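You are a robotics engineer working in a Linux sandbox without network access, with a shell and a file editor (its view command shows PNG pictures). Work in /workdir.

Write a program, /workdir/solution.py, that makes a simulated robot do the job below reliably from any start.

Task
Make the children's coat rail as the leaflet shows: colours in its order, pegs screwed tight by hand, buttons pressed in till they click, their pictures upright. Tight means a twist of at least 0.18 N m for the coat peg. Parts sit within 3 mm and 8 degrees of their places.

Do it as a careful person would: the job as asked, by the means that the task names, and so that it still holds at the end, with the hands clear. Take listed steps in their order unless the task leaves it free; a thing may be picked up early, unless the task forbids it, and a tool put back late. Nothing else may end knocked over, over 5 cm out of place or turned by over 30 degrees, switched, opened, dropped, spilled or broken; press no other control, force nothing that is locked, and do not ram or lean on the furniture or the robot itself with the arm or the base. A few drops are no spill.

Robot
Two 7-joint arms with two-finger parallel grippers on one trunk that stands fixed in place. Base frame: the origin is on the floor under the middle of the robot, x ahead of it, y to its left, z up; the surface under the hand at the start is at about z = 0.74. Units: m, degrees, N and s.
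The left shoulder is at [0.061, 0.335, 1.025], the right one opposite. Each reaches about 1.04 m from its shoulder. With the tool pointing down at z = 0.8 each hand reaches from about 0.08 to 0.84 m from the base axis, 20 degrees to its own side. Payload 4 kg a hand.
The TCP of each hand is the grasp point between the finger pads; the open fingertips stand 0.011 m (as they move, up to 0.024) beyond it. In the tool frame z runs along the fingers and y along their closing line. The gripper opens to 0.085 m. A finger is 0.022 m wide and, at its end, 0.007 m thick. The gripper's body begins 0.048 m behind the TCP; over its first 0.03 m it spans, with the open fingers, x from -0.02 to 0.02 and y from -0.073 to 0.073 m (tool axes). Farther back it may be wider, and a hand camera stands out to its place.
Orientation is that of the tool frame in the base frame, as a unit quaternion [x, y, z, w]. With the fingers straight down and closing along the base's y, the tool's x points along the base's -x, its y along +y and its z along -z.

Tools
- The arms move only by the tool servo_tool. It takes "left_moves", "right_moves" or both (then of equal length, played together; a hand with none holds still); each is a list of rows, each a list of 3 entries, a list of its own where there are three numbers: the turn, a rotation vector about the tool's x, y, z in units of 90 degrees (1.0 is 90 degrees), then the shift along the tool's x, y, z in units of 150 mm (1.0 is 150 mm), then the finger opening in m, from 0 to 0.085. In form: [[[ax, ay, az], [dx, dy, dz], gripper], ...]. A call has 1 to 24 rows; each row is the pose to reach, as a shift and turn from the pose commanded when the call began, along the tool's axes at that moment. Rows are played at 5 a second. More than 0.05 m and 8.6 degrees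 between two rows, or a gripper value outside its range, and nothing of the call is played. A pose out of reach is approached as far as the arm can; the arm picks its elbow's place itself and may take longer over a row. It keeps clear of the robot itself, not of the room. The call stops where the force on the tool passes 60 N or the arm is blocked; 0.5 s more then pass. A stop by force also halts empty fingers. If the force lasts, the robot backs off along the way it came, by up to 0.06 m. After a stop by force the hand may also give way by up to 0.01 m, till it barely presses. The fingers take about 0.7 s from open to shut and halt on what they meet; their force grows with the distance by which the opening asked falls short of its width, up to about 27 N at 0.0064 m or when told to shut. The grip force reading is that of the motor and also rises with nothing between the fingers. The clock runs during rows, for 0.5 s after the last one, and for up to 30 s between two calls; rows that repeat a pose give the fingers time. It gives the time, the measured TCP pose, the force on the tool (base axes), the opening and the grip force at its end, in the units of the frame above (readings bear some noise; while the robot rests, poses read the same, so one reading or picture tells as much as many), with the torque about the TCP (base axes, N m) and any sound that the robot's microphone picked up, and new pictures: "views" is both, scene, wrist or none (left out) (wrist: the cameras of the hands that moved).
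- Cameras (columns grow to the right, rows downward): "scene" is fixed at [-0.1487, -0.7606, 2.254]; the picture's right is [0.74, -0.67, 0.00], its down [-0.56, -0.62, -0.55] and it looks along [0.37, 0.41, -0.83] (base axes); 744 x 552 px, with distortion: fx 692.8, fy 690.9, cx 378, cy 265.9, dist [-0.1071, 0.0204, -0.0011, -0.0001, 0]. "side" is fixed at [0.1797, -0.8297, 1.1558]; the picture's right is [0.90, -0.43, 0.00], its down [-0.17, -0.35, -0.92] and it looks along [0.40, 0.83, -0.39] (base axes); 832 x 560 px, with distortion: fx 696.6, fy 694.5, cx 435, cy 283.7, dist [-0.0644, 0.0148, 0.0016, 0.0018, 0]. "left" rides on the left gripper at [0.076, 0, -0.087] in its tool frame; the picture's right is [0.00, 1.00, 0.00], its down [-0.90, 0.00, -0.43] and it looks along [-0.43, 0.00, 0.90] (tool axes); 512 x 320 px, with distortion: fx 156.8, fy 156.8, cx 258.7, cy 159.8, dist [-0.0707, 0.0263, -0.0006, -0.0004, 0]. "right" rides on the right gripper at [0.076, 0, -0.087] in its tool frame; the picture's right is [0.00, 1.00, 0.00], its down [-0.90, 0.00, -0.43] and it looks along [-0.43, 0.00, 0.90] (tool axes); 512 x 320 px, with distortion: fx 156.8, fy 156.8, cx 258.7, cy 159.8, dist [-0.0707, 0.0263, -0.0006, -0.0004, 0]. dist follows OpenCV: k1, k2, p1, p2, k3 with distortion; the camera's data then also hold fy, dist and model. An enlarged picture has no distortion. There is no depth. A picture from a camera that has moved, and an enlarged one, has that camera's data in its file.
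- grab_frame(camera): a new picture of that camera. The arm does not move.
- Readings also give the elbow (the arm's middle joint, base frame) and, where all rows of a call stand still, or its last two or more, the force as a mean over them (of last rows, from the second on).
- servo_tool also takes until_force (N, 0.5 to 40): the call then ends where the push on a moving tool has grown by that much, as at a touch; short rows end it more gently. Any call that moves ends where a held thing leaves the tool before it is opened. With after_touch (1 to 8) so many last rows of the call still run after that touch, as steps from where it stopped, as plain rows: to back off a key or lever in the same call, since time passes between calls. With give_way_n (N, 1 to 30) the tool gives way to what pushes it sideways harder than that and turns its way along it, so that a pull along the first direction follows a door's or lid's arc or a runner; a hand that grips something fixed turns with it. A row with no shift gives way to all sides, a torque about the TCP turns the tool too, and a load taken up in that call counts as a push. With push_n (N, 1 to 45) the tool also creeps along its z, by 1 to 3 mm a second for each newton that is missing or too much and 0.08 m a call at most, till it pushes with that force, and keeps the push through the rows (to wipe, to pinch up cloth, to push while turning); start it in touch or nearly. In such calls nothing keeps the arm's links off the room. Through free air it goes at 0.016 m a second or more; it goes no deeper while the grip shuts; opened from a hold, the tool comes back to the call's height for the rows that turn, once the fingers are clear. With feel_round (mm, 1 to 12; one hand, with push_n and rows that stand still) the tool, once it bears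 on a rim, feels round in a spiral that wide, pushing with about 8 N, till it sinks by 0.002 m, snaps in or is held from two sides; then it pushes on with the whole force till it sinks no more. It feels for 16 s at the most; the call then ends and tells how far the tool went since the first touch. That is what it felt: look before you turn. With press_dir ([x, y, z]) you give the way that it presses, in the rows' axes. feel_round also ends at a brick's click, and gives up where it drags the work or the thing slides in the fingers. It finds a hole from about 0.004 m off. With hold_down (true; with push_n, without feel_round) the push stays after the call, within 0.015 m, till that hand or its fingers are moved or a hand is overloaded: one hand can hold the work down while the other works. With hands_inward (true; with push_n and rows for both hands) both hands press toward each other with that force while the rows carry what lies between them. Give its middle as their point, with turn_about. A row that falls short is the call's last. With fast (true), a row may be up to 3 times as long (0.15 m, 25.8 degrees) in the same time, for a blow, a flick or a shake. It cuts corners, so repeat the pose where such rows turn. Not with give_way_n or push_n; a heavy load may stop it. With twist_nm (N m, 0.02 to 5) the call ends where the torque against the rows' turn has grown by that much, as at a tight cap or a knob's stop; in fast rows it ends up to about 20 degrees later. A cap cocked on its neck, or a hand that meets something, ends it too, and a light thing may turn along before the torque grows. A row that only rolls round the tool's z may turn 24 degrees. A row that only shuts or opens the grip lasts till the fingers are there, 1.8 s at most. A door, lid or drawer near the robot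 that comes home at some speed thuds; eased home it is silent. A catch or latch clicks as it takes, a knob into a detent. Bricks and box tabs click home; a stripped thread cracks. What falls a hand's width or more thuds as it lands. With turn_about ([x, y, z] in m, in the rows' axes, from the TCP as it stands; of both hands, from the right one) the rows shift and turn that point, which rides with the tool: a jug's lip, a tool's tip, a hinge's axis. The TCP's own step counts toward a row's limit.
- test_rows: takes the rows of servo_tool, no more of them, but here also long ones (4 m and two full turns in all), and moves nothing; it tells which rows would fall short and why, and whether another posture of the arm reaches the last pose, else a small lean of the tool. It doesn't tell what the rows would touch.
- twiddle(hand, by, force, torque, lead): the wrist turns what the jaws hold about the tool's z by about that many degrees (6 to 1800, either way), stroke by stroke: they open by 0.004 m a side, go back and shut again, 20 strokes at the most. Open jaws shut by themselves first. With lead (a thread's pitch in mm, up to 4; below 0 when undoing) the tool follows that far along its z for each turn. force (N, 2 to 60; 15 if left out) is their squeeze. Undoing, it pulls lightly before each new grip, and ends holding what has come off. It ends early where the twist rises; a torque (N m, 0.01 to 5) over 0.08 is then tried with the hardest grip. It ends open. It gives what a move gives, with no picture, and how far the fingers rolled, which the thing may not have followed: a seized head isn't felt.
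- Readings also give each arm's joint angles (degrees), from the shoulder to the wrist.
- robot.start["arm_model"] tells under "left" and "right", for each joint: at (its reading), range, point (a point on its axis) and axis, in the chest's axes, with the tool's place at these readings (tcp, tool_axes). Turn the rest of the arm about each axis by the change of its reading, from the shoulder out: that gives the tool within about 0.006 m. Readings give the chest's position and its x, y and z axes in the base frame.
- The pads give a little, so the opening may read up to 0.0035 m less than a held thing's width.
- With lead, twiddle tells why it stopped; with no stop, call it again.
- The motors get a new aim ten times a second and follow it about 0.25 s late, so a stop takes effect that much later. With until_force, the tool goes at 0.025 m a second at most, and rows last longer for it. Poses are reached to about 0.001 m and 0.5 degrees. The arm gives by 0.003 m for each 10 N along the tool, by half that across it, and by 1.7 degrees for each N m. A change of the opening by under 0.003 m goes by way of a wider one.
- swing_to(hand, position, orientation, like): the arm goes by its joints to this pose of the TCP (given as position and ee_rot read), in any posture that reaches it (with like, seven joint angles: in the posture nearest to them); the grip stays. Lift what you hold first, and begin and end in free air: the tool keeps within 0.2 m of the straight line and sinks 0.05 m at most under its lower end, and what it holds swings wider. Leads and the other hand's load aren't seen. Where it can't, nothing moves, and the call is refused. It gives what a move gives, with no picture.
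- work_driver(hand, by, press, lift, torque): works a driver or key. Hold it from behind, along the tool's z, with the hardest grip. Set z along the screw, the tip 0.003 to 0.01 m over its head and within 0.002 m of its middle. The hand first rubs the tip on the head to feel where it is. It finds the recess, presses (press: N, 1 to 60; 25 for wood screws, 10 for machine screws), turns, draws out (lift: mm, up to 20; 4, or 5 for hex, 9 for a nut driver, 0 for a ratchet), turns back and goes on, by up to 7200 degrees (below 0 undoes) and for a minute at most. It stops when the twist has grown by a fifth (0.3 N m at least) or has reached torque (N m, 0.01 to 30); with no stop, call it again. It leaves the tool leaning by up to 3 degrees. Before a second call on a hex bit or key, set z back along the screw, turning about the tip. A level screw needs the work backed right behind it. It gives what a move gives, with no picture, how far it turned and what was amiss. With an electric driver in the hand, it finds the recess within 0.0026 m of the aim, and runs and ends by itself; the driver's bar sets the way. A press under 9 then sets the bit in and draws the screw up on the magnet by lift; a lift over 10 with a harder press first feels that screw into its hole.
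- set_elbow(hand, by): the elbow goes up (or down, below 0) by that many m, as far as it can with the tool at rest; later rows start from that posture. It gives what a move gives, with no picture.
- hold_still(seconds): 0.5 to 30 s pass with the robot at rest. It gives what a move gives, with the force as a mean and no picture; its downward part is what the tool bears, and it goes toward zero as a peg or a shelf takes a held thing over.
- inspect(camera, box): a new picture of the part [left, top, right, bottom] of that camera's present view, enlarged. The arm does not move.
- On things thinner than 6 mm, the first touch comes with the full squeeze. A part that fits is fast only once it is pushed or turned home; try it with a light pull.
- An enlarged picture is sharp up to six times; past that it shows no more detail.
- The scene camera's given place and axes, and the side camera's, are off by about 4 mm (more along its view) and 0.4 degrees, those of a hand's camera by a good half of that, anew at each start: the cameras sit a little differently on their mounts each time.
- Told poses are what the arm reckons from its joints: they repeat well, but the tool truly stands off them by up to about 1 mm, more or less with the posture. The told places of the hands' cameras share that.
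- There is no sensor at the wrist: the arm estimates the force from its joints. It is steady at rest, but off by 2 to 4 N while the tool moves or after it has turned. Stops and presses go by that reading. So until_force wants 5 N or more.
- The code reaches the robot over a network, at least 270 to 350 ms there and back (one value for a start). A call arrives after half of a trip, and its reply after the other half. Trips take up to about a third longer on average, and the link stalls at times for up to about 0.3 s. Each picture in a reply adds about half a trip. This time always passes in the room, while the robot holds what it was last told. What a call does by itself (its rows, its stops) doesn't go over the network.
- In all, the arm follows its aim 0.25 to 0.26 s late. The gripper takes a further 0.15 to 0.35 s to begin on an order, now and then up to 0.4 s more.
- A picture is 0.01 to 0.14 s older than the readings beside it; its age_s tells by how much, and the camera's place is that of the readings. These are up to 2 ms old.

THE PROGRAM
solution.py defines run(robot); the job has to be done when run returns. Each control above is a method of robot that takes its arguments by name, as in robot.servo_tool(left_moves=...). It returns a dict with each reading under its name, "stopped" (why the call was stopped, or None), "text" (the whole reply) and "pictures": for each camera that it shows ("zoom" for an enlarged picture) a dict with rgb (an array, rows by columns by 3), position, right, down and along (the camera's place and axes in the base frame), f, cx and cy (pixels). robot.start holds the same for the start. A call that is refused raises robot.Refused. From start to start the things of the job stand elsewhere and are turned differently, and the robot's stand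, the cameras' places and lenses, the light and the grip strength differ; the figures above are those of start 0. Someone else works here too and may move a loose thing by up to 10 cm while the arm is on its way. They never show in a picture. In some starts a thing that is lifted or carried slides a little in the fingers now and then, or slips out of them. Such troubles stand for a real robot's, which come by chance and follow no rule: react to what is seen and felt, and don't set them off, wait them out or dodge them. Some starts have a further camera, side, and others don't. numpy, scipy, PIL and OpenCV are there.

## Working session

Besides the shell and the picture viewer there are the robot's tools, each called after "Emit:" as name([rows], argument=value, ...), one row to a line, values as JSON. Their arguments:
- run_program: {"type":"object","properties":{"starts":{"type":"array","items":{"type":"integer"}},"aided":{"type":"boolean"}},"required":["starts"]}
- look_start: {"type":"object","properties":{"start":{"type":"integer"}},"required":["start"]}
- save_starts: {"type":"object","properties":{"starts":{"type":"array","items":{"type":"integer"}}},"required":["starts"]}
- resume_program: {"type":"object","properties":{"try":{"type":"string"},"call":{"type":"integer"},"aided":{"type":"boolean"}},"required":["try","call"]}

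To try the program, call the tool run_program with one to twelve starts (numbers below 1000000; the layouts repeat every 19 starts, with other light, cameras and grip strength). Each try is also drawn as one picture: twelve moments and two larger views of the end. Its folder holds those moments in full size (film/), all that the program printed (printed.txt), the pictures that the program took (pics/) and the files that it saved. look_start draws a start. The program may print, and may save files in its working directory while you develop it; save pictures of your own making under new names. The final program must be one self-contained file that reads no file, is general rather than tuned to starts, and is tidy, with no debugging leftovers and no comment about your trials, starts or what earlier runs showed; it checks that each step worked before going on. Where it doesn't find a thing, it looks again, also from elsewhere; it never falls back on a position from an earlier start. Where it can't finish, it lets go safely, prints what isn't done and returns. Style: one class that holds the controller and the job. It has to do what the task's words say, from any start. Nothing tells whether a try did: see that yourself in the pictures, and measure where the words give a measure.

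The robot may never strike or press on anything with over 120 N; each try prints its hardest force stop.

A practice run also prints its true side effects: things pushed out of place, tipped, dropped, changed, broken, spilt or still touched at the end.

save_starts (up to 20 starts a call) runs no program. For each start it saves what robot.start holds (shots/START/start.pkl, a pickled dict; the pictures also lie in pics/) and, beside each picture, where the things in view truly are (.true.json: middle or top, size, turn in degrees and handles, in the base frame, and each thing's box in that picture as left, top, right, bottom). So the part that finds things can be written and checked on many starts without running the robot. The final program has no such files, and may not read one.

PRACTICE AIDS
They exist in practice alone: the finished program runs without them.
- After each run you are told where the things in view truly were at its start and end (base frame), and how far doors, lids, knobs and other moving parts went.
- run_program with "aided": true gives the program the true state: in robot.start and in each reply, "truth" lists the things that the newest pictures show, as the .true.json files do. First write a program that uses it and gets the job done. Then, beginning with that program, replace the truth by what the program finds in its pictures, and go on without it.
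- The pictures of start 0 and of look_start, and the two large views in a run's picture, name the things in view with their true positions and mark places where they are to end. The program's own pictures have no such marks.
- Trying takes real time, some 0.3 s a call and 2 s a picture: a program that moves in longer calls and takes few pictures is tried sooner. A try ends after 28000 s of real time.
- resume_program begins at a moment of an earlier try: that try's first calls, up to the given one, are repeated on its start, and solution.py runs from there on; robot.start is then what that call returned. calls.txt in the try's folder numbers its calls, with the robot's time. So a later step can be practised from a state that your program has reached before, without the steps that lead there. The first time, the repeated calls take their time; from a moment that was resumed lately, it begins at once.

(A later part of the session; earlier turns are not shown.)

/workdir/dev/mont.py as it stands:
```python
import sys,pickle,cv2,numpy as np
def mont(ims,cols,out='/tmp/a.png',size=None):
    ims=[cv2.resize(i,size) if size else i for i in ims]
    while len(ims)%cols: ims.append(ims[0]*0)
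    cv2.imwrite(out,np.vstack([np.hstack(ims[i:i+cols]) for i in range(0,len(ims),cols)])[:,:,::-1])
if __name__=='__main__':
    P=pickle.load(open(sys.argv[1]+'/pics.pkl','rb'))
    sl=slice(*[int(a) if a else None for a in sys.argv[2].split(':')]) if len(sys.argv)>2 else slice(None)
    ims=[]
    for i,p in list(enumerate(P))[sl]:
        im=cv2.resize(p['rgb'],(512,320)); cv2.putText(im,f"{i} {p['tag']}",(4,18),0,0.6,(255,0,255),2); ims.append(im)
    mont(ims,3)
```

```bash
cd /workdir; cat dev/trailer.py dev/make.py dev/rec.py dev/mock.py
```

```text
# ===== development logging (not part of the final program) =====
import pickle as _pk, time as _tm, traceback as _tb, os as _os
np.set_printoptions(suppress=True, precision=4, linewidth=200)
_L = open('log.txt', 'w'); _rec = []; _job = [None]
def _fmt(x):
    if isinstance(x, np.ndarray) and x.shape == (4, 4):
        return f'<{(x[:3,3]*1000).round(1)} z{x[:3,2].round(2)} b{bearing(x[:3,0]):.1f}>'
    if isinstance(x, Record):
        if hasattr(x, 'kind'): return f'[{x.colour} {x.kind} {_fmt(x.pose)}{"" if x.sure else "?"}]'
        if hasattr(x, 'tool'): return '{' + ' '.join(f'{k}={_fmt(v)}' for k, v in vars(x).items() if k != 'grip') + '}'
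        return 'rec'
    if isinstance(x, (float, np.floating)): return f'{x:.4f}'
    if isinstance(x, (list, tuple)): return '(' + ','.join(map(_fmt, x[:6])) + ')'
    return '' if callable(x) else str(x)[:60]
def _log(*a):
    j = _job[0]; _L.write(f'{len(_rec):4d} {j.state["time"] if j else 0:7.1f} ' + ' '.join(map(_fmt, a)) + '\n'); _L.flush()
def _wrap(name, extra=None):
    f = getattr(CoatRail, name)
    def g(self, *a, **k):
        t = _tm.process_time()
        try: r = f(self, *a, **k)
        except RuntimeError as e:
            _log(name, 'RAISED', e); raise
        _log(name, self.hand, *a, '->', r, *(extra(self) if extra else ()), f'cpu{_tm.process_time()-t:.1f}'); return r
    setattr(CoatRail, name, g)
for _n in ('mount', 'plan_pick', 'examine', 'examine_dowel', 'measure_seat', 'screw', 'set_down', 'recover', 'make_way', 'close_in', 'check_seated'): _wrap(_n)
_wrap('find_board', lambda s: (s.board,)); _wrap('calibrate', lambda s: (s.arms[s.hand].camera_fix * 1000, s.arms[s.hand].offset * 1000, s.board))
_wrap('measure_layout', lambda s: (s.layout.mat.ravel(), s.layout.table, s.layout.leaflet_ends, s.layout.leaflet)); _wrap('read_leaflet', lambda s: (s.order,))
_wrap('measure_grip', lambda s: (s.held.grip,)); _wrap('line_up', lambda s: (s.tool(),)); _wrap('study')
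_wrap('press_home', lambda s: (s.tool(), s.heard)); _wrap('approach', lambda s: (s.tool(), s.state[s.hand + '_force']))
_wrap('search', lambda s: ('\n      '.join([''] + [_fmt(p) for p in s.parts]) if len(_rec) - _seen[0] > 0 and not _seen.__setitem__(0, len(_rec)) and not s.fitted else '',)); _seen = [0]
_bf = best_fits
def best_fits(view, guesses, reach, **k):
    r = _bf(view, guesses, reach, **k); _log('   fit', len(guesses), r[0].score, r[0].kind, r[0].pose); return r
_mount = CoatRail.mount
def _mount2(self, kind, slot):
    _pk.dump({k: v for k, v in vars(self).items() if k not in ('robot', 'state')}, open(f'ck_{len(_rec)}.pkl', 'wb')); _log('=== MOUNT', kind, slot)
    return _mount(self, kind, slot)
CoatRail.mount = _mount2
class _Tap:
    def __init__(s, robot): s.r = robot; s.start = robot.start; s.Refused = robot.Refused; s.f = open('rec.pkl', 'wb'); _pk.dump(robot.start, s.f)
    def __getattr__(s, n):
        def f(**k):
            r = getattr(s.r, n)(**k); _rec.append(n)
            small = dict(r); small['pictures'] = {c: {a: (cv2.imencode('.png', b)[1] if a == 'rgb' else b) for a, b in p.items()} for c, p in (r.get('pictures') or {}).items()}
            _pk.dump((n, k, small), s.f); s.f.flush()
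            if n in ('twiddle', 'swing_to', 'set_elbow') or r.get('stopped') or r.get('heard') or 'out of reach' in r['text']:
                h = _job[0].hand; _log('   *', n, (r.get('stopped') or '')[-50:], r.get('heard'), r.get('fingers rolled'), np.round(r[h + '_joint angles']), np.array(r[h + '_position']), r[h + '_gripper_width'])
            return r
        return f
def run(robot):
    tap = _Tap(robot)
    try:
        if RESUME:
            job = CoatRail.__new__(CoatRail); vars(job).update(_pk.load(open(RESUME, 'rb'))); job.robot = tap; job.state = dict(robot.start); job.get_ready = lambda: None
        else: job = CoatRail(tap)
        _job[0] = job
        exec(DEV)
    except Exception:
        _L.write(_tb.format_exc()); _L.flush(); raise
import sys
dev=sys.argv[1] if len(sys.argv)>1 else 'job.build()'
res=sys.argv[2] if len(sys.argv)>2 else None
open('/workdir/solution.py','w').write(open('/workdir/job.py').read()+open('/workdir/dev/trailer.py').read()+f'DEV = {dev!r}\nRESUME = {res!r}\n')
import pickle,cv2,numpy as np,sys
sys.path.insert(0,'/workdir'); sys.path.insert(0,'/workdir/dev')
from mont import mont
np.set_printoptions(suppress=True,precision=4,linewidth=200)
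def load(run):
    f=open(f'/workdir/runs/{run}/rec.pkl','rb'); start=pickle.load(f); calls=[None]
    while True:
        try: calls.append(pickle.load(f))
        except Exception: break
    return start,calls
def pic(calls,n):
    p=dict(list(calls[n][2]['pictures'].values())[0]); p['rgb']=cv2.imdecode(p['rgb'],-1); return p
def reply(calls,n):
    r=dict(calls[n][2]); r['pictures']={c:dict(p,rgb=cv2.imdecode(p['rgb'],-1)) for c,p in r['pictures'].items()}; return r
def show(calls,ns,cols=3,size=(512,320)):
    ims=[]
    for n in ns:
        im=cv2.resize(pic(calls,n)['rgb'],size); cv2.putText(im,str(n),(4,18),0,0.6,(255,0,255),2); ims.append(im)
    mont(ims,cols)
if __name__=='__main__':
    s,c=load(sys.argv[1]); show(c,[int(a) for a in sys.argv[2:]])
def ctl(run,n):
    """controller state as of the last checkpoint at or before call n"""
    import glob,re,job
    ks=sorted(int(re.findall(r'ck_(\d+)',f)[0]) for f in glob.glob(f'/workdir/runs/{run}/ck_*.pkl'))
    k=max([k for k in ks if k<=n] or [ks[0]])
    j=job.CoatRail.__new__(job.CoatRail); vars(j).update(pickle.load(open(f'/workdir/runs/{run}/ck_{k}.pkl','rb'))); return j
def at(run,calls,start,n):
    """(controller, view) at picture call n"""
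    import job
    j=ctl(run,n); j.state=dict(start)
    for m in range(1,n+1): j.state.update({k:v for k,v in calls[m][2].items() if k!='pictures'})
    j.hand=calls[n][1]['camera']; p=pic(calls,n); v=job.make_view(p); arm=j.arms[j.hand]
    arm.misreading=(j.told_pose(j.hand)-job.pose_of(v.eye,v.axes.T)@np.linalg.inv(job.CAMERA))[:3,3]; v.eye+=arm.offset
    v=job.corrected(v,arm.camera_fix); v.rgb=p['rgb']; return j,v
def draw(v,items,text='',k=1.5):
    import job
    im=cv2.resize(v.rgb,None,fx=k,fy=k,interpolation=cv2.INTER_CUBIC)
    for (kind,pose),col in zip(items,[(255,0,0),(0,255,0),(255,255,0),(0,255,255)]):
        for p in (job.project(v,job.outline(job.SHAPES[kind],pose,v.eye,.001)[0])+.5)*k-.5: cv2.circle(im,(int(round(p[0])),int(round(p[1]))),0,col,1)
    cv2.putText(im,text,(4,18),0,0.55,(255,0,255),2); return im
"""Offline check of the planner: ideal robot, perception replaced by the truth."""
import sys,pickle,time,importlib,numpy as np
sys.path.insert(0,'/workdir')
import job; from job import *
from tools_truth import truth
np.set_printoptions(suppress=True,precision=3,linewidth=200)
def emulate(arm,q,goal,n=3):
    for _ in range(n):
        tool,J,pts=arm_state(arm,q)
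        e=np.r_[goal[:3,3]-tool[:3,3],rotvec(goal[:3,:3]@tool[:3,:3].T)]
        q=q+J.T@np.linalg.solve(J@J.T+1e-6*np.eye(6),e)
    return q
def world(s):
    T=truth(s); b=[t for t in T if 'board' in t['name']][0]['centre']; board=pose_of([b[0],b[1],0]); parts=[]
    for t in T:
        kind=t['name'].split()[-1]
        if kind not in STEPS: continue
        c=np.array(t['centre']); x,y=c[0]-b[0],c[1]-b[1]; axis=UP
        if t['tilt']>1:
            out=min([(abs(x+.105),-AHEAD),(abs(x-.193),AHEAD),(abs(y+.4),-LEFT),(abs(y-.4),LEFT)],key=lambda a:a[0])[1]
            axis=np.cos(np.radians(t['tilt']))*UP+np.sin(np.radians(t['tilt']))*out
            if t['tilt']==90: axis=unit(np.array([.08,-.99,0]))
        else: c[2]=(MAT if c[2]-SHAPES[kind].half>.745 else TABLE)+SHAPES[kind].half
        a=np.radians(t['yaw']+90)
        parts.append(Record(kind=kind,colour=None if kind=='peg' else t['name'].split()[0],pose=pose_of(c,swing(UP,axis)@turn(UP,t['yaw']+90)),loose=True,grip=None,sure=True,sightings=[]))
    for y in (-.21,-.14,-.07,.14,.21): parts.append(Record(kind='dowel',colour=None,pose=board@pose_of([.131,y,MAT+.005]),loose=False,grip=None))
    return board,parts
class Robot:
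    class Refused(Exception): pass
    def __init__(s,n): s.start=pickle.load(open(f'/workdir/shots/{n}/start.pkl','rb'))
class Mock(CoatRail):
    verbose=False
    def __init__(s,n):
        super().__init__(Robot(n)); s.n=n; s.t=0; s.calls=0; s.events=[]; s.worst=1
        s.board,s.parts=world(n)
        s.layout=Record(mat=np.array([[-.105,.193],[-.399,.399]]),table=[-.595,.633],leaflet_ends=[-.23,.2],leaflet=s.board@pose_of([.225,0,TABLE],turn(LEFT,LEAFLET_LEAN)))
        s.order=list(HUES)
    def put(s,hand,q):
        tool=arm_state(s.arms[hand],q)[0]
        s.state.update({hand+'_position':tool[:3,3],hand+'_ee_rot':Rotation.from_matrix(tool[:3,:3]).as_quat(),hand+'_joint angles':np.degrees(q)})
    def call(s,control,**a):
        s.calls+=1; s.t+=.9; h=a.get('hand',s.hand); arm=s.arms[h]; q=s.joints(h)
        if control=='swing_to':
            s.put(h,emulate(arm,np.radians([-12,4,-12,116,1,60,134]),pose_of(a['position'],Rotation.from_quat(a['orientation']).as_matrix()),8)); s.t+=4
        elif control=='set_elbow':
            goal=s.tool(h); z0=arm_state(arm,q)[2][3][2]; s.t+=2
            for _ in range(60):
                _,J,p=arm_state(arm,q); n=np.linalg.svd(J)[2][-1]*.02
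                c=max((emulate(arm,q+k*n,goal,1) for k in (1,-1)),key=lambda q:arm_state(arm,q)[2][3][2]); z=arm_state(arm,c)[2][3][2]
                if z<=p[3][2]+1e-5 or z>z0+a['by'] or (c<JOINT_LIMITS[0]).any() or (c>JOINT_LIMITS[1]).any(): break
                q=c
            s.put(h,q)
        elif control=='servo_tool':
            start=s.tool(h); last=start
            for r,d,g in a[h+'_moves']:
                goal=start@pose_of(np.array(d)*.15,Rotation.from_rotvec(np.array(r)*np.pi/2).as_matrix())
                dd,da=apart(last,goal); assert dd<.05 and da<8.6,(dd,da); last=goal; s.t+=.2
                q=emulate(arm,q,goal)
                if (q<JOINT_LIMITS[0]-.06).any() or (q>JOINT_LIMITS[1]+.06).any(): s.ev('LIMIT',np.degrees(q).round())
                if g>0: s.state[h+'_gripper_width']=g
                elif s.target is not None: s.state[h+'_gripper_width']=2*SHAPES[s.target.kind].radius
                cloud=s.cloud() if s.held else hull(s.state[h+'_gripper_width'])
                c=clearance(apply(goal,cloud),[o for o in s.obstacles(s.target)]) if not s.contact else 1
                if c<-.002: s.ev('HIT',round(c,4),goal[:3,3],sys._getframe(2).f_code.co_name,sys._getframe(4).f_code.co_name)
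            s.put(h,q)
        return {'stopped':None}
    target=None; contact=False
    def ev(s,*a):
        if not s.events or s.events[-1][0]!=a[0] or a[0] not in('HIT','LIMIT'): s.events.append(a)
    def get_ready(s):
        for h in SIDES: s.straighten(h)
    def plan_pick(s,part,seat):
        t=time.process_time(); p=super().plan_pick(part,seat); t=time.process_time()-t; s.t+=t; s.target=part
        s.ev('pick',(part.colour or '')[:3]+part.kind[:3],None if p is None else f"{p.hand[0]} {'D' if p.direct else 's'} lean{angle(p.tool[:3,2],-UP):.0f} pitch{angle(p.grip[:3,2],-UP):.0f} yaw{yaw_of(p.tool):.0f} c{p.cost:.1f}",f'{t:.0f}s',part.pose[:3,3])
        return p
    def picture(s,box): s.t+=.7
    def scan(s,*a,**k): pass
    def search(s,e): pass
    def measure(s,part):
        s.t+=.7
        if not s.in_sight(part.pose[:3,3]): s.ev('unseen',project(s.whole_view(),part.pose[:3,3]))
    def measure_grip(s): s.t+=.7
    def measure_seat(s,k,seat): s.t+=.7; return seat
    def check_seated(s,part,seat): s.t+=.7
    def screw(s): s.t+=120; return True
    def insert(s,seat,tool):
        super().insert(seat,tool); s.contact=False
    def line_up(s,*a):
        s.contact=True; return super().line_up(*a)
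    def press_home(s,part,tool,feel): s.contact=True; s.move(tool); return True
    def lower(s,most): s.contact=True; s.move(shifted(s.tool(),-(most-.002)*UP)); s.contact=False; return True
if __name__=='__main__':
    v='-v' in sys.argv
    for n in [int(a) for a in sys.argv[1:] if a!='-v']:
        m=Mock(n); t=time.time(); m.build()
        picks=[e for e in m.events if e[0]=='pick']
        print('##',n,'picks',len(picks),'calls',m.calls,'sim',round(m.t),'cpu',round(time.time()-t),flush=True)
        for e in m.events:
            if v or e[0]!='pick' or e[2] is None or float(e[3][:-1])>4: print('   ',*e)
```

```bash
cd /workdir/runs && cat 011_start4/printed.txt; grep -v '  fit \|examine_dowel\|^      \[\| search \| study ' 011_start4/log.txt | cut -c1-260 | sed -n 1,140p
```

```text
red place, button: it does not go in
purple place, collar: it has slipped out of the fingers
The rail is finished.
   1     0.0    * swing_to  None None [-28.  -0. -14. 120.  -0.  60. 149.] [ 0.3199 -0.39    0.9799] 0.0851
   2     3.9    * swing_to  None None [-28.  -0. -14. 120.  -0.  60. 148.] [ 0.32   -0.3897  0.9797] 0.0851
   4    10.4 find_board right -> None <[566. -20.   0.] z[0. 0. 1.] b0.0> cpu3.2
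   7    17.5    * servo_tool es on the row's line, as far along as the tool got None None [ 16.  53. -22.  77.  22.  54. 106.] [ 0.5644 -0.0623  0.7896] 0.0000
   7    20.2 approach right <[565.7 -64.5 766.9] z[ 0. -0. -1.] b150.0> -> True <[566.3 -64.4 790.8] z[ 0. -0. -1.] b150.0> (0.2000,-1.3000,1.1000) cpu0.0
  30    40.5 calibrate right right -> None [ 2.5181 -1.6927  1.4506 -1.8081 -1.9556 -0.4393] [ 0.7936 -3.5938 -0.1422] <[566. -20.   0.] z[0. 0. 1.] b-0.1> cpu1.0
  34    52.0    * servo_tool es on the row's line, as far along as the tool got None None [ 23.  54. -16.  72.  16.  56. 109.] [0.5665 0.024  0.7894] 0.0000
  34    55.1 approach left <[566.8  24.  769. ] z[ 0.   -0.01 -1.  ] b-150.5> -> True <[566.5  24.  789.4] z[ 0.   -0.01 -1.  ] b-150.5> (0.5000,0.0000,1.3000) cpu0.0
  57    75.4 calibrate left left -> None [ 0.6163  1.0304  2.8051  2.4893 -2.2567 -1.0373] [ 3.2334 -5.8829  1.0826] <[566. -20.   0.] z[0. 0. 1.] b-0.1> cpu1.0
  77   101.6 measure_layout right -> None [-0.105  0.193 -0.4    0.399] (-0.5970,0.6330) (-0.2700,0.1530) <[804.  -20.5 740. ] z[ 0.54 -0.    0.84] b-0.1> cpu0.9
  79   104.1 read_leaflet right -> None (red,yellow,green,blue,purple) cpu0.1
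  83   107.6 examine right (button,collar) purple [0.453  0.2276 0.756 ] -> None cpu0.5
  87   112.6 examine right (button,collar) red [ 0.615  -0.4201  0.756 ] -> [red button <[ 613.8 -419.1  759. ] z[-0.  0.  1.] b144.0>] cpu0.1
  88   112.6 examine right (button,collar) yellow [ 0.5418 -0.3481  0.756 ] -> [yellow button <[ 540.5 -345.5  759. ] z[-0.  0.  1.] b-71.0>] cpu0.1
  89   112.6 examine right (button,collar) green [ 0.5976 -0.3069  0.756 ] -> [green button <[ 595.7 -305.7  759. ] z[-0.  0.  1.] b10.0>] cpu0.1
  90   112.6 examine right (button,collar) purple [ 0.5306 -0.3979  0.756 ] -> [purple button <[ 530.5 -395.9  759. ] z[0. 0. 1.] b-92.0>] cpu0.1
  92   112.6 examine right (button,collar) red [0.6729 0.1301 0.756 ] -> [red collar <[675.3 132.9 754.2] z[0. 0. 1.] b0.0>] cpu0.1
  93   112.6 examine right (button,collar) blue [0.6791 0.0023 0.756 ] -> [blue collar <[681.3   3.8 754.2] z[0. 0. 1.] b-0.0>] cpu0.1
  94   112.6 examine right (peg) None [ 0.658  -0.104   0.7792] -> [None peg <[ 659.5 -103.4  779.2] z[-0. -0.  1.] b-0.0>] cpu0.1
  95   112.6 examine right (peg) None [0.514  0.022  0.7953] -> None cpu0.4
  96   112.6 examine right (peg) None [0.514  0.024  0.7953] -> None cpu0.4
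 103   123.8 examine right (button,collar) blue [ 0.722  -0.3127  0.756 ] -> [blue button <[ 720.6 -311.1  759. ] z[-0.  0.  1.] b63.0>] cpu0.1
 104   123.8 examine right (peg) None [ 0.694  -0.254   0.7792] -> [None peg <[ 693.8 -253.7  779.2] z[-0.  0.  1.] b0.0>] cpu0.1
 107   123.8 examine right (peg) None [ 0.73   -0.17    0.7792] -> [None peg <[ 729.7 -170.5  779.2] z[-0. -0.  1.] b-0.0>] cpu0.1
 108   123.8 examine right (peg) None [0.746  0.076  0.7792] -> None cpu0.4
 109   123.8 examine right (peg) None [0.752  0.092  0.7692] -> None cpu0.5
 115   135.6 examine left (button,collar) purple [0.4519 0.2452 0.756 ] -> [purple collar <[451.8 245.8 753.2] z[-0.42  0.03  0.91] b5.8>?] cpu0.6
 119   140.4 examine left (peg) None [ 0.514  -0.052   0.7953] -> None cpu0.4
 120   140.4 examine left (peg) None [0.514  0.016  0.7953] -> None cpu0.4
 123   140.4 examine left (button,collar) yellow [0.6439 0.3424 0.756 ] -> [yellow collar <[646.7 344.2 754.2] z[-0. -0.  1.] b-0.0>] cpu0.1
 126   146.7 examine left (peg) None [0.752  0.072  0.7692] -> [None peg <[745.4  79.1 779.2] z[0. 0. 1.] b0.0>] cpu0.1
 127   146.7 examine left (peg) None [0.74   0.248  0.7792] -> [None peg <[738.9 248.8 779.2] z[-0.  0.  1.] b-0.0>] cpu0.1
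 130   146.7 examine left (button,collar) green [0.7178 0.362  0.756 ] -> [green collar <[720.3 364.5 754.2] z[-0.  0.  1.] b-0.0>] cpu0.1
 130   146.7 === MOUNT button 0
 130   146.7 plan_pick left [red button <[ 613.8 -419.1  759. ] z[-0.  0.  1.] b144.0>] <[594.9 155.9 769. ] z[0. 0. 1.] b-0.1> -> {hand=right tool=<[ 613.8 -419.1  782. ] z[ 0. -0. -1.] b135.0> direct=False cost=10.0333} cpu0.4
 134   156.8 examine right (button) red [ 0.6138 -0.4191  0.759 ] [red button <[ 613.7 -418.2  759. ] z[-0.  0.  1.] b143.0>] -> [red button <[ 613.7 -418.2  759. ] z[-0.  0.  1.] b143.0>] cpu0.1
 136   159.6 examine right (button) red [ 0.6137 -0.4182  0.759 ] [red button <[ 613.7 -418.1  759. ] z[-0.  0.  1.] b144.0>] -> [red button <[ 613.7 -418.1  759. ] z[-0.  0.  1.] b144.0>] cpu0.1
 136   159.6 close_in right [red button <[ 613.7 -418.1  759. ] z[-0.  0.  1.] b144.0>] {hand=right tool=<[ 613.8 -419.1  782. ] z[ 0. -0. -1.] b135.0> direct=False cost=10.0333} -> True cpu0.5
 137   162.6 approach right <[ 613.7 -418.1  808. ] z[ 0. -0. -1.] b135.0> <[ 613.7 -418.1  782. ] z[ 0. -0. -1.] b135.0> -> False <[ 613.5 -417.5  782.2] z[ 0.    0.01 -1.  ] b134.8> (-1.5000,1.1000,0.3000) cpu0.0
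 140   165.8 measure_grip right -> None <[-0.8  0.2 23.5] z[-0. -0. -1.] b-9.2> cpu0.1
 144   173.0 measure_grip right -> None <[-0.7  0.1 23.3] z[-0. -0. -1.] b-9.2> cpu0.1
 145   177.1 approach right <[389.4   1.1 770.4] z[-0.01 -0.   -1.  ] b134.8> -> False <[390.3   1.4 772.5] z[-0.01 -0.   -1.  ] b134.8> (-1.6000,-0.1000,2.1000) cpu0.0
 147   180.9 set_down right -> None cpu0.3
 147   180.9 plan_pick right [red button <[390.7   0.8 749.2] z[0.01 0.   1.  ] b144.0>] <[594.9 155.9 769. ] z[0. 0. 1.] b-0.1> -> {hand=left tool=<[390.8   0.9 772.2] z[-0.01 -0.   -1.  ] b-45.0> direct=True cost=0.9746} cpu0.4
 151   188.6 examine left (button) red [0.3907 0.0008 0.7492] [red button <[390.4   1.2 749. ] z[ 0. -0.  1.] b144.0>] -> [red button <[390.4   1.2 749. ] z[ 0. -0.  1.] b144.0>] cpu0.1
 153   191.4 examine left (button) red [0.3904 0.0012 0.749 ] [red button <[390.5   1.1 749. ] z[ 0. -0.  1.] b144.0>] -> [red button <[390.5   1.1 749. ] z[ 0. -0.  1.] b144.0>] cpu0.1
 153   191.4 close_in left [red button <[390.5   1.1 749. ] z[ 0. -0.  1.] b144.0>] {hand=left tool=<[390.8   0.9 772.2] z[-0.01 -0.   -1.  ] b-45.0> direct=True cost=0.9746} -> True cpu0.5
 154   194.4 approach left <[390.5   1.1 798. ] z[-0.  0. -1.] b-45.0> <[390.5   1.1 772. ] z[-0.  0. -1.] b-45.0> -> False <[390.7   0.8 772.3] z[-0. -0. -1.] b-45.4> (1.7000,0.2000,-0.8000) cpu0.0
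 157   197.9 measure_grip left -> None <[-0.1  0.1 22.8] z[ 0.  0. -1.] b170.6> cpu0.1
 161   207.5 measure_seat left button <[594.9 155.9 769. ] z[0. 0. 1.] b-0.1> -> <[595.  155.9 769. ] z[0. 0. 1.] b-0.1> cpu0.0
 162   207.5 measure_grip left -> None <[ 0.   0.1 22.5] z[ 0.  0. -1.] b170.6> cpu0.1
 164   210.3 measure_grip left -> None <[ 0.4  0.1 22. ] z[ 0.  0. -1.] b170.6> cpu0.1
 164   210.3 line_up left [red button <[390.5   1.1 749. ] z[ 0. -0.  1.] b144.0>] <[595.  155.9 769. ] z[0. 0. 1.] b-0.1> <[594.8 155.9 791.8] z[-0.  0. -1.] b170.4> -> <[595.3 155.8 791. ] z[-0.  0. -1.] b170.4> <[595.2 155.8 801. ] z[-0.  0. -1.] b170.1> cp
 165   213.2 approach left <[595.3 155.8 800. ] z[-0.  0. -1.] b170.4> <[595.3 155.8 788. ] z[-0.  0. -1.] b170.4> -> False <[595.6 155.5 789.9] z[ 0.  0. -1.] b170.7> (0.6000,-0.1000,5.4000) cpu0.0
 166   215.0 press_home left [red button <[390.5   1.1 749. ] z[ 0. -0.  1.] b144.0>] <[595.3 155.8 791. ] z[-0.  0. -1.] b170.4> -> False <[595.6 155.5 789.8] z[ 0.  0. -1.] b170.7>  cpu0.0
 170   219.0 measure_seat left button <[595.  155.9 769. ] z[0. 0. 1.] b-0.1> -> <[594.9 155.9 769. ] z[0. 0. 1.] b-0.1> cpu0.0
 171   219.0 measure_grip left -> None <[ 0.2  0.1 19.9] z[-0.  0. -1.] b168.6> cpu0.1
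 173   221.8 measure_grip left -> None <[ 0.5  0.1 19.3] z[-0.  0. -1.] b168.6> cpu0.1
 173   221.8 line_up left [red button <[390.5   1.1 749. ] z[ 0. -0.  1.] b144.0>] <[594.9 155.9 769. ] z[0. 0. 1.] b-0.1> <[595.3 155.8 791. ] z[-0.  0. -1.] b170.4> -> <[595.4 155.7 788.3] z[ 0.  0. -1.] b168.4> <[595.3 156.2 798.6] z[-0.  0. -1.] b168.7> cp
 174   224.8 approach left <[595.4 155.7 797.3] z[ 0.  0. -1.] b168.4> <[595.4 155.7 785.3] z[ 0.  0. -1.] b168.4> -> False <[595.2 155.3 790.1] z[ 0.01  0.   -1.  ] b168.2> (-2.0000,0.8000,6.4000) cpu0.0
 175   226.6 press_home left [red button <[390.5   1.1 749. ] z[ 0. -0.  1.] b144.0>] <[595.4 155.7 788.3] z[ 0.  0. -1.] b168.4> -> False <[595.2 155.3 790. ] z[ 0. -0. -1.] b168.2>  cpu0.0
 179   230.2 measure_seat left button <[594.9 155.9 769. ] z[0. 0. 1.] b-0.1> -> <[594.7 156.1 769. ] z[0. 0. 1.] b-0.1> cpu0.0
 180   230.2 measure_grip left -> None <[ 0.3  0.1 19.7] z[-0.  0. -1.] b168.6> cpu0.1
 182   233.0 measure_grip left -> None <[ 0.5  0.1 19.4] z[-0.  0. -1.] b168.6> cpu0.1
 182   233.0 line_up left [red button <[390.5   1.1 749. ] z[ 0. -0.  1.] b144.0>] <[594.7 156.1 769. ] z[0. 0. 1.] b-0.1> <[595.4 155.7 788.3] z[ 0.  0. -1.] b168.4> -> <[595.2 155.9 788.4] z[ 0.  0. -1.] b168.4> <[595.3 156.  799.1] z[-0.  0. -1.] b168.7> cp
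 183   233.0    * servo_tool es on the row's line, as far along as the tool got None None [  0.  54. -33.  80.  32.  55. 152.] [0.5917 0.1612 0.7891] 0.0314
 183   236.1 approach left <[595.2 155.9 797.4] z[ 0.  0. -1.] b168.4> <[595.2 155.9 785.4] z[ 0.  0. -1.] b168.4> -> True <[594.7 155.7 790. ] z[-0.   -0.01 -1.  ] b168.2> (-1.3000,-1.1000,1.4000) cpu0.0
 184   238.0 press_home left [red button <[390.5   1.1 749. ] z[ 0. -0.  1.] b144.0>] <[595.2 155.9 788.4] z[ 0.  0. -1.] b168.4> -> False <[594.7 155.3 789.8] z[-0. -0. -1.] b168.3>  cpu0.0
 184   238.0 mount RAISED it does not go in
 188   243.3 measure_grip left -> None <[ 0.2  0.1 19.8] z[ 0.  0. -1.] b168.6> cpu0.1
 189   247.4 approach left <[392.3   0.8 766.8] z[ 0.  0. -1.] b-135.1> -> False <[392.6   0.8 769. ] z[ 0.  0. -1.] b-135.1> (-0.6000,0.1000,3.1000) cpu0.0
 191   251.2 set_down left -> None cpu0.2
 191   251.2 recover left -> None cpu0.2
 191   251.2 === MOUNT button 0
 191   251.2 plan_pick left [red button <[392.4   0.7 749.1] z[-0. -0.  1.] b56.4>] <[594.9 155.9 769. ] z[0. 0. 1.] b-0.1> -> {hand=left tool=<[392.4   0.7 772.2] z[ 0.  0. -1.] b-120.0> direct=True cost=0.3803} cpu0.3
 194   253.1 examine left (button) red [0.3924 0.0007 0.7491] [red button <[392.5   0.5 749. ] z[-0. -0.  1.] b56.0>] -> [red button <[392.5   0.5 749. ] z[-0. -0.  1.] b56.0>] cpu0.1
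 196   255.9 examine left (button) red [0.3925 0.0005 0.749 ] [red button <[392.5   0.9 749. ] z[-0. -0.  1.] b56.0>] -> [red button <[392.5   0.9 749. ] z[-0. -0.  1.] b56.0>] cpu0.1
 196   255.9 close_in left [red button <[392.5   0.9 749. ] z[-0. -0.  1.] b56.0>] {hand=left tool=<[392.4   0.7 772.2] z[ 0.  0. -1.] b-120.0> direct=True cost=0.3803} -> True cpu0.4
 197   259.1 approach left <[392.5   0.9 798. ] z[ 0.  0. -1.] b-120.4> <[392.5   0.9 772. ] z[ 0.  0. -1.] b-120.4> -> False <[392.1   1.4 771.8] z[-0.  0. -1.] b-120.3> (0.7000,-0.2000,0.0000) cpu0.0
 200   262.6 measure_grip left -> None <[-0.4  0.1 23.6] z[ 0. -0. -1.] b-176.3> cpu0.1
 204   269.7 measure_seat left button <[594.9 155.9 769. ] z[0. 0. 1.] b-0.1> -> <[594. 156. 769.] z[0. 0. 1.] b-0.1> cpu0.0
 205   269.7 measure_grip left -> None <[-0.4  0.1 23.7] z[ 0. -0. -1.] b-176.3> cpu0.1
 207   272.7 measure_grip left -> None <[ 0.1  0.  23. ] z[ 0.  0. -1.] b-176.3> cpu0.1
 207   272.7 line_up left [red button <[392.5   0.9 749. ] z[-0. -0.  1.] b56.0>] <[594. 156. 769.] z[0. 0. 1.] b-0.1> <[594.5 155.8 792.6] z[-0. -0. -1.] b-176.4> -> <[594.1 156.  792. ] z[-0. -0. -1.] b-176.4> <[593.2 156.  802.8] z[-0.  0. -1.] b-176.6> cpu
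 208   272.7    * servo_tool  snap None [  1.  53. -31.  80.  30.  55. 137.] [0.5914 0.161  0.7919] 0.0320
 208   275.6 approach left <[594.1 156.  801. ] z[-0. -0. -1.] b-176.4> <[594.1 156.  789. ] z[-0. -0. -1.] b-176.4> -> False <[594.4 155.9 792.7] z[ 0. -0. -1.] b-176.1> (-1.6000,0.1000,6.5000) cpu0.0
 208   275.6 press_home left [red button <[392.5   0.9 749. ] z[-0. -0.  1.] b56.0>] <[594.1 156.  792. ] z[-0. -0. -1.] b-176.4> -> True <[594.4 155.9 792.7] z[ 0. -0. -1.] b-176.1> snap cpu0.0
 211   279.3 check_seated left [red button <[594.8 155.9 769. ] z[-0. -0.  1.] b-0.1>] <[594. 156. 769.] z[0. 0. 1.] b-0.1> -> None cpu0.1
 211   279.3 mount left button 0 -> None cpu1.2
 211   279.3 === MOUNT button 1
 212   279.3    * set_elbow  None None [  8.  46. -17.  78.  14.  58. 148.] [0.5911 0.1611 0.8484] 0.0422
 212   281.4 plan_pick left [yellow button <[ 540.5 -345.5  759. ] z[-0.  0.  1.] b-71.0>] <[594.7  67.9 769. ] z[0. 0. 1.] b-0.1> -> {hand=right tool=<[ 540.5 -345.5  782. ] z[ 0. -0. -1.] b60.0> direct=True cost=1.1835} cpu0.3
 217   287.8 examine right (button) yellow [ 0.5405 -0.3455  0.759 ] [yellow button <[ 540.1 -345.2  759. ] z[ 0. -0.  1.] b-71.0>] -> [yellow button <[ 540.1 -345.2  759. ] z[ 0. -0.  1.] b-71.0>] cpu0.1
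 219   291.1 examine right (button) yellow [ 0.5401 -0.3452  0.759 ] [yellow button <[ 540.1 -345.2  759. ] z[0. 0. 1.] b-71.0>] -> [yellow button <[ 540.1 -345.2  759. ] z[0. 0. 1.] b-71.0>] cpu0.1
 219   291.1 close_in right [yellow button <[ 540.1 -345.2  759. ] z[0. 0. 1.] b-71.0>] {hand=right tool=<[ 540.5 -345.5  782. ] z[ 0. -0. -1.] b60.0> direct=True cost=1.1835} -> True cpu0.5
 220   294.2 approach right <[ 540.1 -345.2  808. ] z[-0. -0. -1.] b60.0> <[ 540.1 -345.2  782. ] z[-0. -0. -1.] b60.0> -> False <[ 540.3 -345.5  783. ] z[ 0.01 -0.   -1.  ] b60.0> (-0.8000,0.3000,0.8000) cpu0.0
 223   297.7 measure_grip right -> None <[ 0.5  0.2 22.4] z[ 0.  0. -1.] b131.0> cpu0.1
 227   304.2 measure_seat right button <[594.7  67.9 769. ] z[0. 0. 1.] b-0.1> -> <[594.4  68.  769. ] z[0. 0. 1.] b-0.1> cpu0.0
 228   304.2 measure_grip right -> None <[ 0.3  0.2 22.6] z[ 0.  0. -1.] b131.0> cpu0.1
 230   307.1 measure_grip right -> None <[ 0.3  0.2 22.9] z[-0.  0. -1.] b130.0> cpu0.1
 232   309.2 measure_grip right -> None <[ 0.3  0.2 22.8] z[-0.  0. -1.] b130.0> cpu0.1
 232   309.2 line_up right [yellow button <[ 540.1 -345.2  759. ] z[0. 0. 1.] b-71.0>] <[594.4  68.  769. ] z[0. 0. 1.] b-0.1> <[594.9  67.4 791.4] z[-0.  0. -1.] b130.9> -> <[594.5  67.7 791.8] z[ 0.  0. -1.] b129.9> <[594.7  68.1 801.3] z[-0.01  0.01 -1.  ] 
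 233   309.2    * servo_tool es on the row's line, as far along as the tool got snap None [35. 63. -5. 49.  5. 68. 90.] [0.5925 0.0727 0.7918] 0.0320
 233   312.3 approach right <[594.5  67.7 800.8] z[ 0.  0. -1.] b129.9> <[594.5  67.7 788.8] z[ 0.  0. -1.] b129.9> -> True <[594.8  67.6 792.2] z[ 0. -0. -1.] b129.9> (-1.8000,0.8000,2.5000) cpu0.0
 233   312.3 press_home right [yellow button <[ 540.1 -345.2  759. ] z[0. 0. 1.] b-71.0>] <[594.5  67.7 791.8] z[ 0.  0. -1.] b129.9> -> True <[594.8  67.6 792.2] z[ 0. -0. -1.] b129.9> snap cpu0.0
 236   315.5 check_seated right [yellow button <[594.7  67.9 769. ] z[-0.  0.  1.] b-0.1>] <[594.4  68.  769. ] z[0. 0. 1.] b-0.1> -> None cpu0.1
 236   315.5 mount right button 1 -> None cpu1.3
 236   315.5 === MOUNT button 2
 236   315.5 plan_pick right [green button <[ 595.7 -305.7  759. ] z[-0.  0.  1.] b10.0>] <[594.5 -20.1 769. ] z[0. 0. 1.] b-0.1> -> {hand=right tool=<[ 595.7 -305.7  782. ] z[ 0. -0. -1.] b135.0> direct=True cost=0.0675} cpu0.3
 239   319.4 examine right (button,collar) blue [ 0.7145 -0.3023  0.756 ] -> None cpu0.4
 241   319.4 examine right (button) green [ 0.5957 -0.3057  0.759 ] [green button <[ 595.5 -305.3  759. ] z[-0.  0.  1.] b10.0>] -> [green button <[ 595.5 -305.3  759. ] z[-0.  0.  1.] b10.0>] cpu0.1
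 243   323.8 examine right (button) green [ 0.5955 -0.3053  0.759 ] [green button <[ 595.6 -305.4  759. ] z[-0.  0.  1.] b10.0>] -> [green button <[ 595.6 -305.4  759. ] z[-0.  0.  1.] b10.0>] cpu0.1
 243   323.8 close_in right [green button <[ 595.6 -305.4  759. ] z[-0.  0.  1.] b10.0>] {hand=right tool=<[ 595.7 -305.7  782. ] z[ 0. -0. -1.] b135.0> direct=True cost=0.0675} -> True cpu0.9
 244   326.7 approach right <[ 595.6 -305.4  808. ] z[ 0. -0. -1.] b135.0> <[ 595.6 -305.4  782. ] z[ 0. -0. -1.] b135.0> -> False <[ 595.6 -305.6  781.8] z[-0.  0. -1.] b135.0> (0.6000,-0.2000,-0.9000) cpu0.0
 247   329.9 measure_grip right -> None <[ 0.5  0.1 23. ] z[ 0. -0. -1.] b124.0> cpu0.1
 251   335.7 measure_seat right button <[594.5 -20.1 769. ] z[0. 0. 1.] b-0.1> -> <[594.7 -20.3 769. ] z[0. 0. 1.] b-0.1> cpu0.0
 252   335.7 measure_grip right -> None <[ 0.6  0.1 22.6] z[ 0. -0. -1.] b125.0> cpu0.1
 254   338.5 measure_grip right -> None <[ 0.6  0.2 22.9] z[ 0. -0. -1.] b125.0> cpu0.1
 254   338.5 line_up right [green button <[ 595.6 -305.4  759. ] z[-0.  0.  1.] b10.0>] <[594.7 -20.3 769. ] z[0. 0. 1.] b-0.1> <[594.7 -20.5 792. ] z[-0.  0. -1.] b123.9> -> <[594.9 -20.9 791.9] z[-0. -0. -1.] b124.9> <[594.8 -20.8 800.9] z[-0.  0. -1.] b125.
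 255   338.5    * servo_tool es on the row's line, as far along as the tool got snap None [28. 56. -4. 64.  4. 60. 92.] [ 0.5928 -0.0156  0.7916] 0.0317
 255   341.7 approach right <[594.9 -20.9 800.9] z[-0. -0. -1.] b124.9> <[594.9 -20.9 788.9] z[-0. -0. -1.] b124.9> -> True <[595.1 -20.1 792.8] z[-0.  0. -1.] b125.0> (-1.4000,3.3000,3.3000) cpu0.0
 255   341.7 press_home right [green button <[ 595.6 -305.4  759. ] z[-0.  0.  1.] b10.0>] <[594.9 -20.9 791.9] z[-0. -0. -1.] b124.9> -> True <[595.1 -20.1 792.8] z[-0.  0. -1.] b125.0> snap cpu0.0
 258   344.7 check_seated right [green button <[594.6 -20.1 769. ] z[-0.  0.  1.] b-0.1>] <[594.7 -20.3 769. ] z[0. 0. 1.] b-0.1> -> None cpu0.1
 258   344.7 mount right button 2 -> None cpu1.7
 258   344.7 === MOUNT button 3
 258   344.7 plan_pick right [blue button <[ 720.6 -311.1  759. ] z[-0.  0.  1.] b63.0>] <[ 594.3 -108.1  769. ] z[0. 0. 1.] b-0.1> -> {hand=right tool=<[ 720.6 -311.1  782. ] z[ 0. -0. -1.] b150.0> direct=True cost=1.2566} cpu0.3
 262   348.4 examine right (button) blue [ 0.7206 -0.3111  0.759 ] [blue button <[ 720.6 -311.3  759. ] z[-0.  0.  1.] b63.0>] -> [blue button <[ 720.6 -311.3  759. ] z[-0.  0.  1.] b63.0>] cpu0.1
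 264   351.6 examine right (button) blue [ 0.7206 -0.3113  0.759 ] [blue button <[ 720.5 -310.9  759. ] z[-0.  0.  1.] b62.0>] -> [blue button <[ 720.5 -310.9  759. ] z[-0.  0.  1.] b62.0>] cpu0.1
 264   351.6 close_in right [blue button <[ 720.5 -310.9  759. ] z[-0.  0.  1.] b62.0>] {hand=right tool=<[ 720.6 -311.1  782. ] z[ 0. -0. -1.] b150.0> direct=True cost=1.2566} -> True cpu0.4
 265   354.8 approach right <[ 720.5 -310.9  808. ] z[ 0. -0. -1.] b149.0> <[ 720.5 -310.9  782. ] z[ 0. -0. -1.] b149.0> -> False <[ 719.8 -310.3  781.2] z[-0. -0. -1.] b149.0> (1.2000,-0.1000,-0.4000) cpu0.0
 268   358.3 measure_grip right -> None <[-0.2  0.1 23.8] z[-0.  0. -1.] b87.0> cpu0.1
 272   364.0 measure_seat right button <[ 594.3 -108.1  769. ] z[0. 0. 1.] b-0.1> -> <[ 594.4 -108.2  769. ] z[0. 0. 1.] b-0.1> cpu0.0
 273   364.0 measure_grip right -> None <[-0.2  0.2 23.6] z[ 0.  0. -1.] b87.0> cpu0.1
 275   366.9 measure_grip right -> None <[ 0.1  0.1 23.2] z[-0.  0. -1.] b87.0> cpu0.1
 275   366.9 line_up right [blue button <[ 720.5 -310.9  759. ] z[-0.  0.  1.] b62.0>] <[ 594.4 -108.2  769. ] z[0. 0. 1.] b-0.1> <[ 594.2 -107.8  792.8] z[ 0. -0. -1.] b86.9> -> <[ 594.3 -108.2  792.2] z[ 0. -0. -1.] b86.9> <[ 594.6 -108.   802.7] z[-0.01  0.
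 276   366.9    * servo_tool es on the row's line, as far along as the tool got snap None [25. 51.  3. 76. -3. 53. 66.] [ 0.5921 -0.1036  0.7918] 0.0320
 276   370.1 approach right <[ 594.3 -108.2  801.2] z[ 0. -0. -1.] b86.9> <[ 594.3 -108.2  789.2] z[ 0. -0. -1.] b86.9> -> True <[ 594.2 -108.6  792.8] z[ 0. -0. -1.] b86.7> (1.3000,-0.5000,2.5000) cpu0.0
 276   370.1 press_home right [blue button <[ 720.5 -310.9  759. ] z[-0.  0.  1.] b62.0>] <[ 594.3 -108.2  792.2] z[ 0. -0. -1.] b86.9> -> True <[ 594.2 -108.6  792.8] z[ 0. -0. -1.] b86.7> snap cpu0.0
 279   373.7 check_seated right [blue button <[ 594.6 -108.1  769. ] z[0. 0. 1.] b-0.1>] <[ 594.4 -108.2  769. ] z[0. 0. 1.] b-0.1> -> None cpu0.1
 279   373.7 mount right button 3 -> None cpu1.1
```

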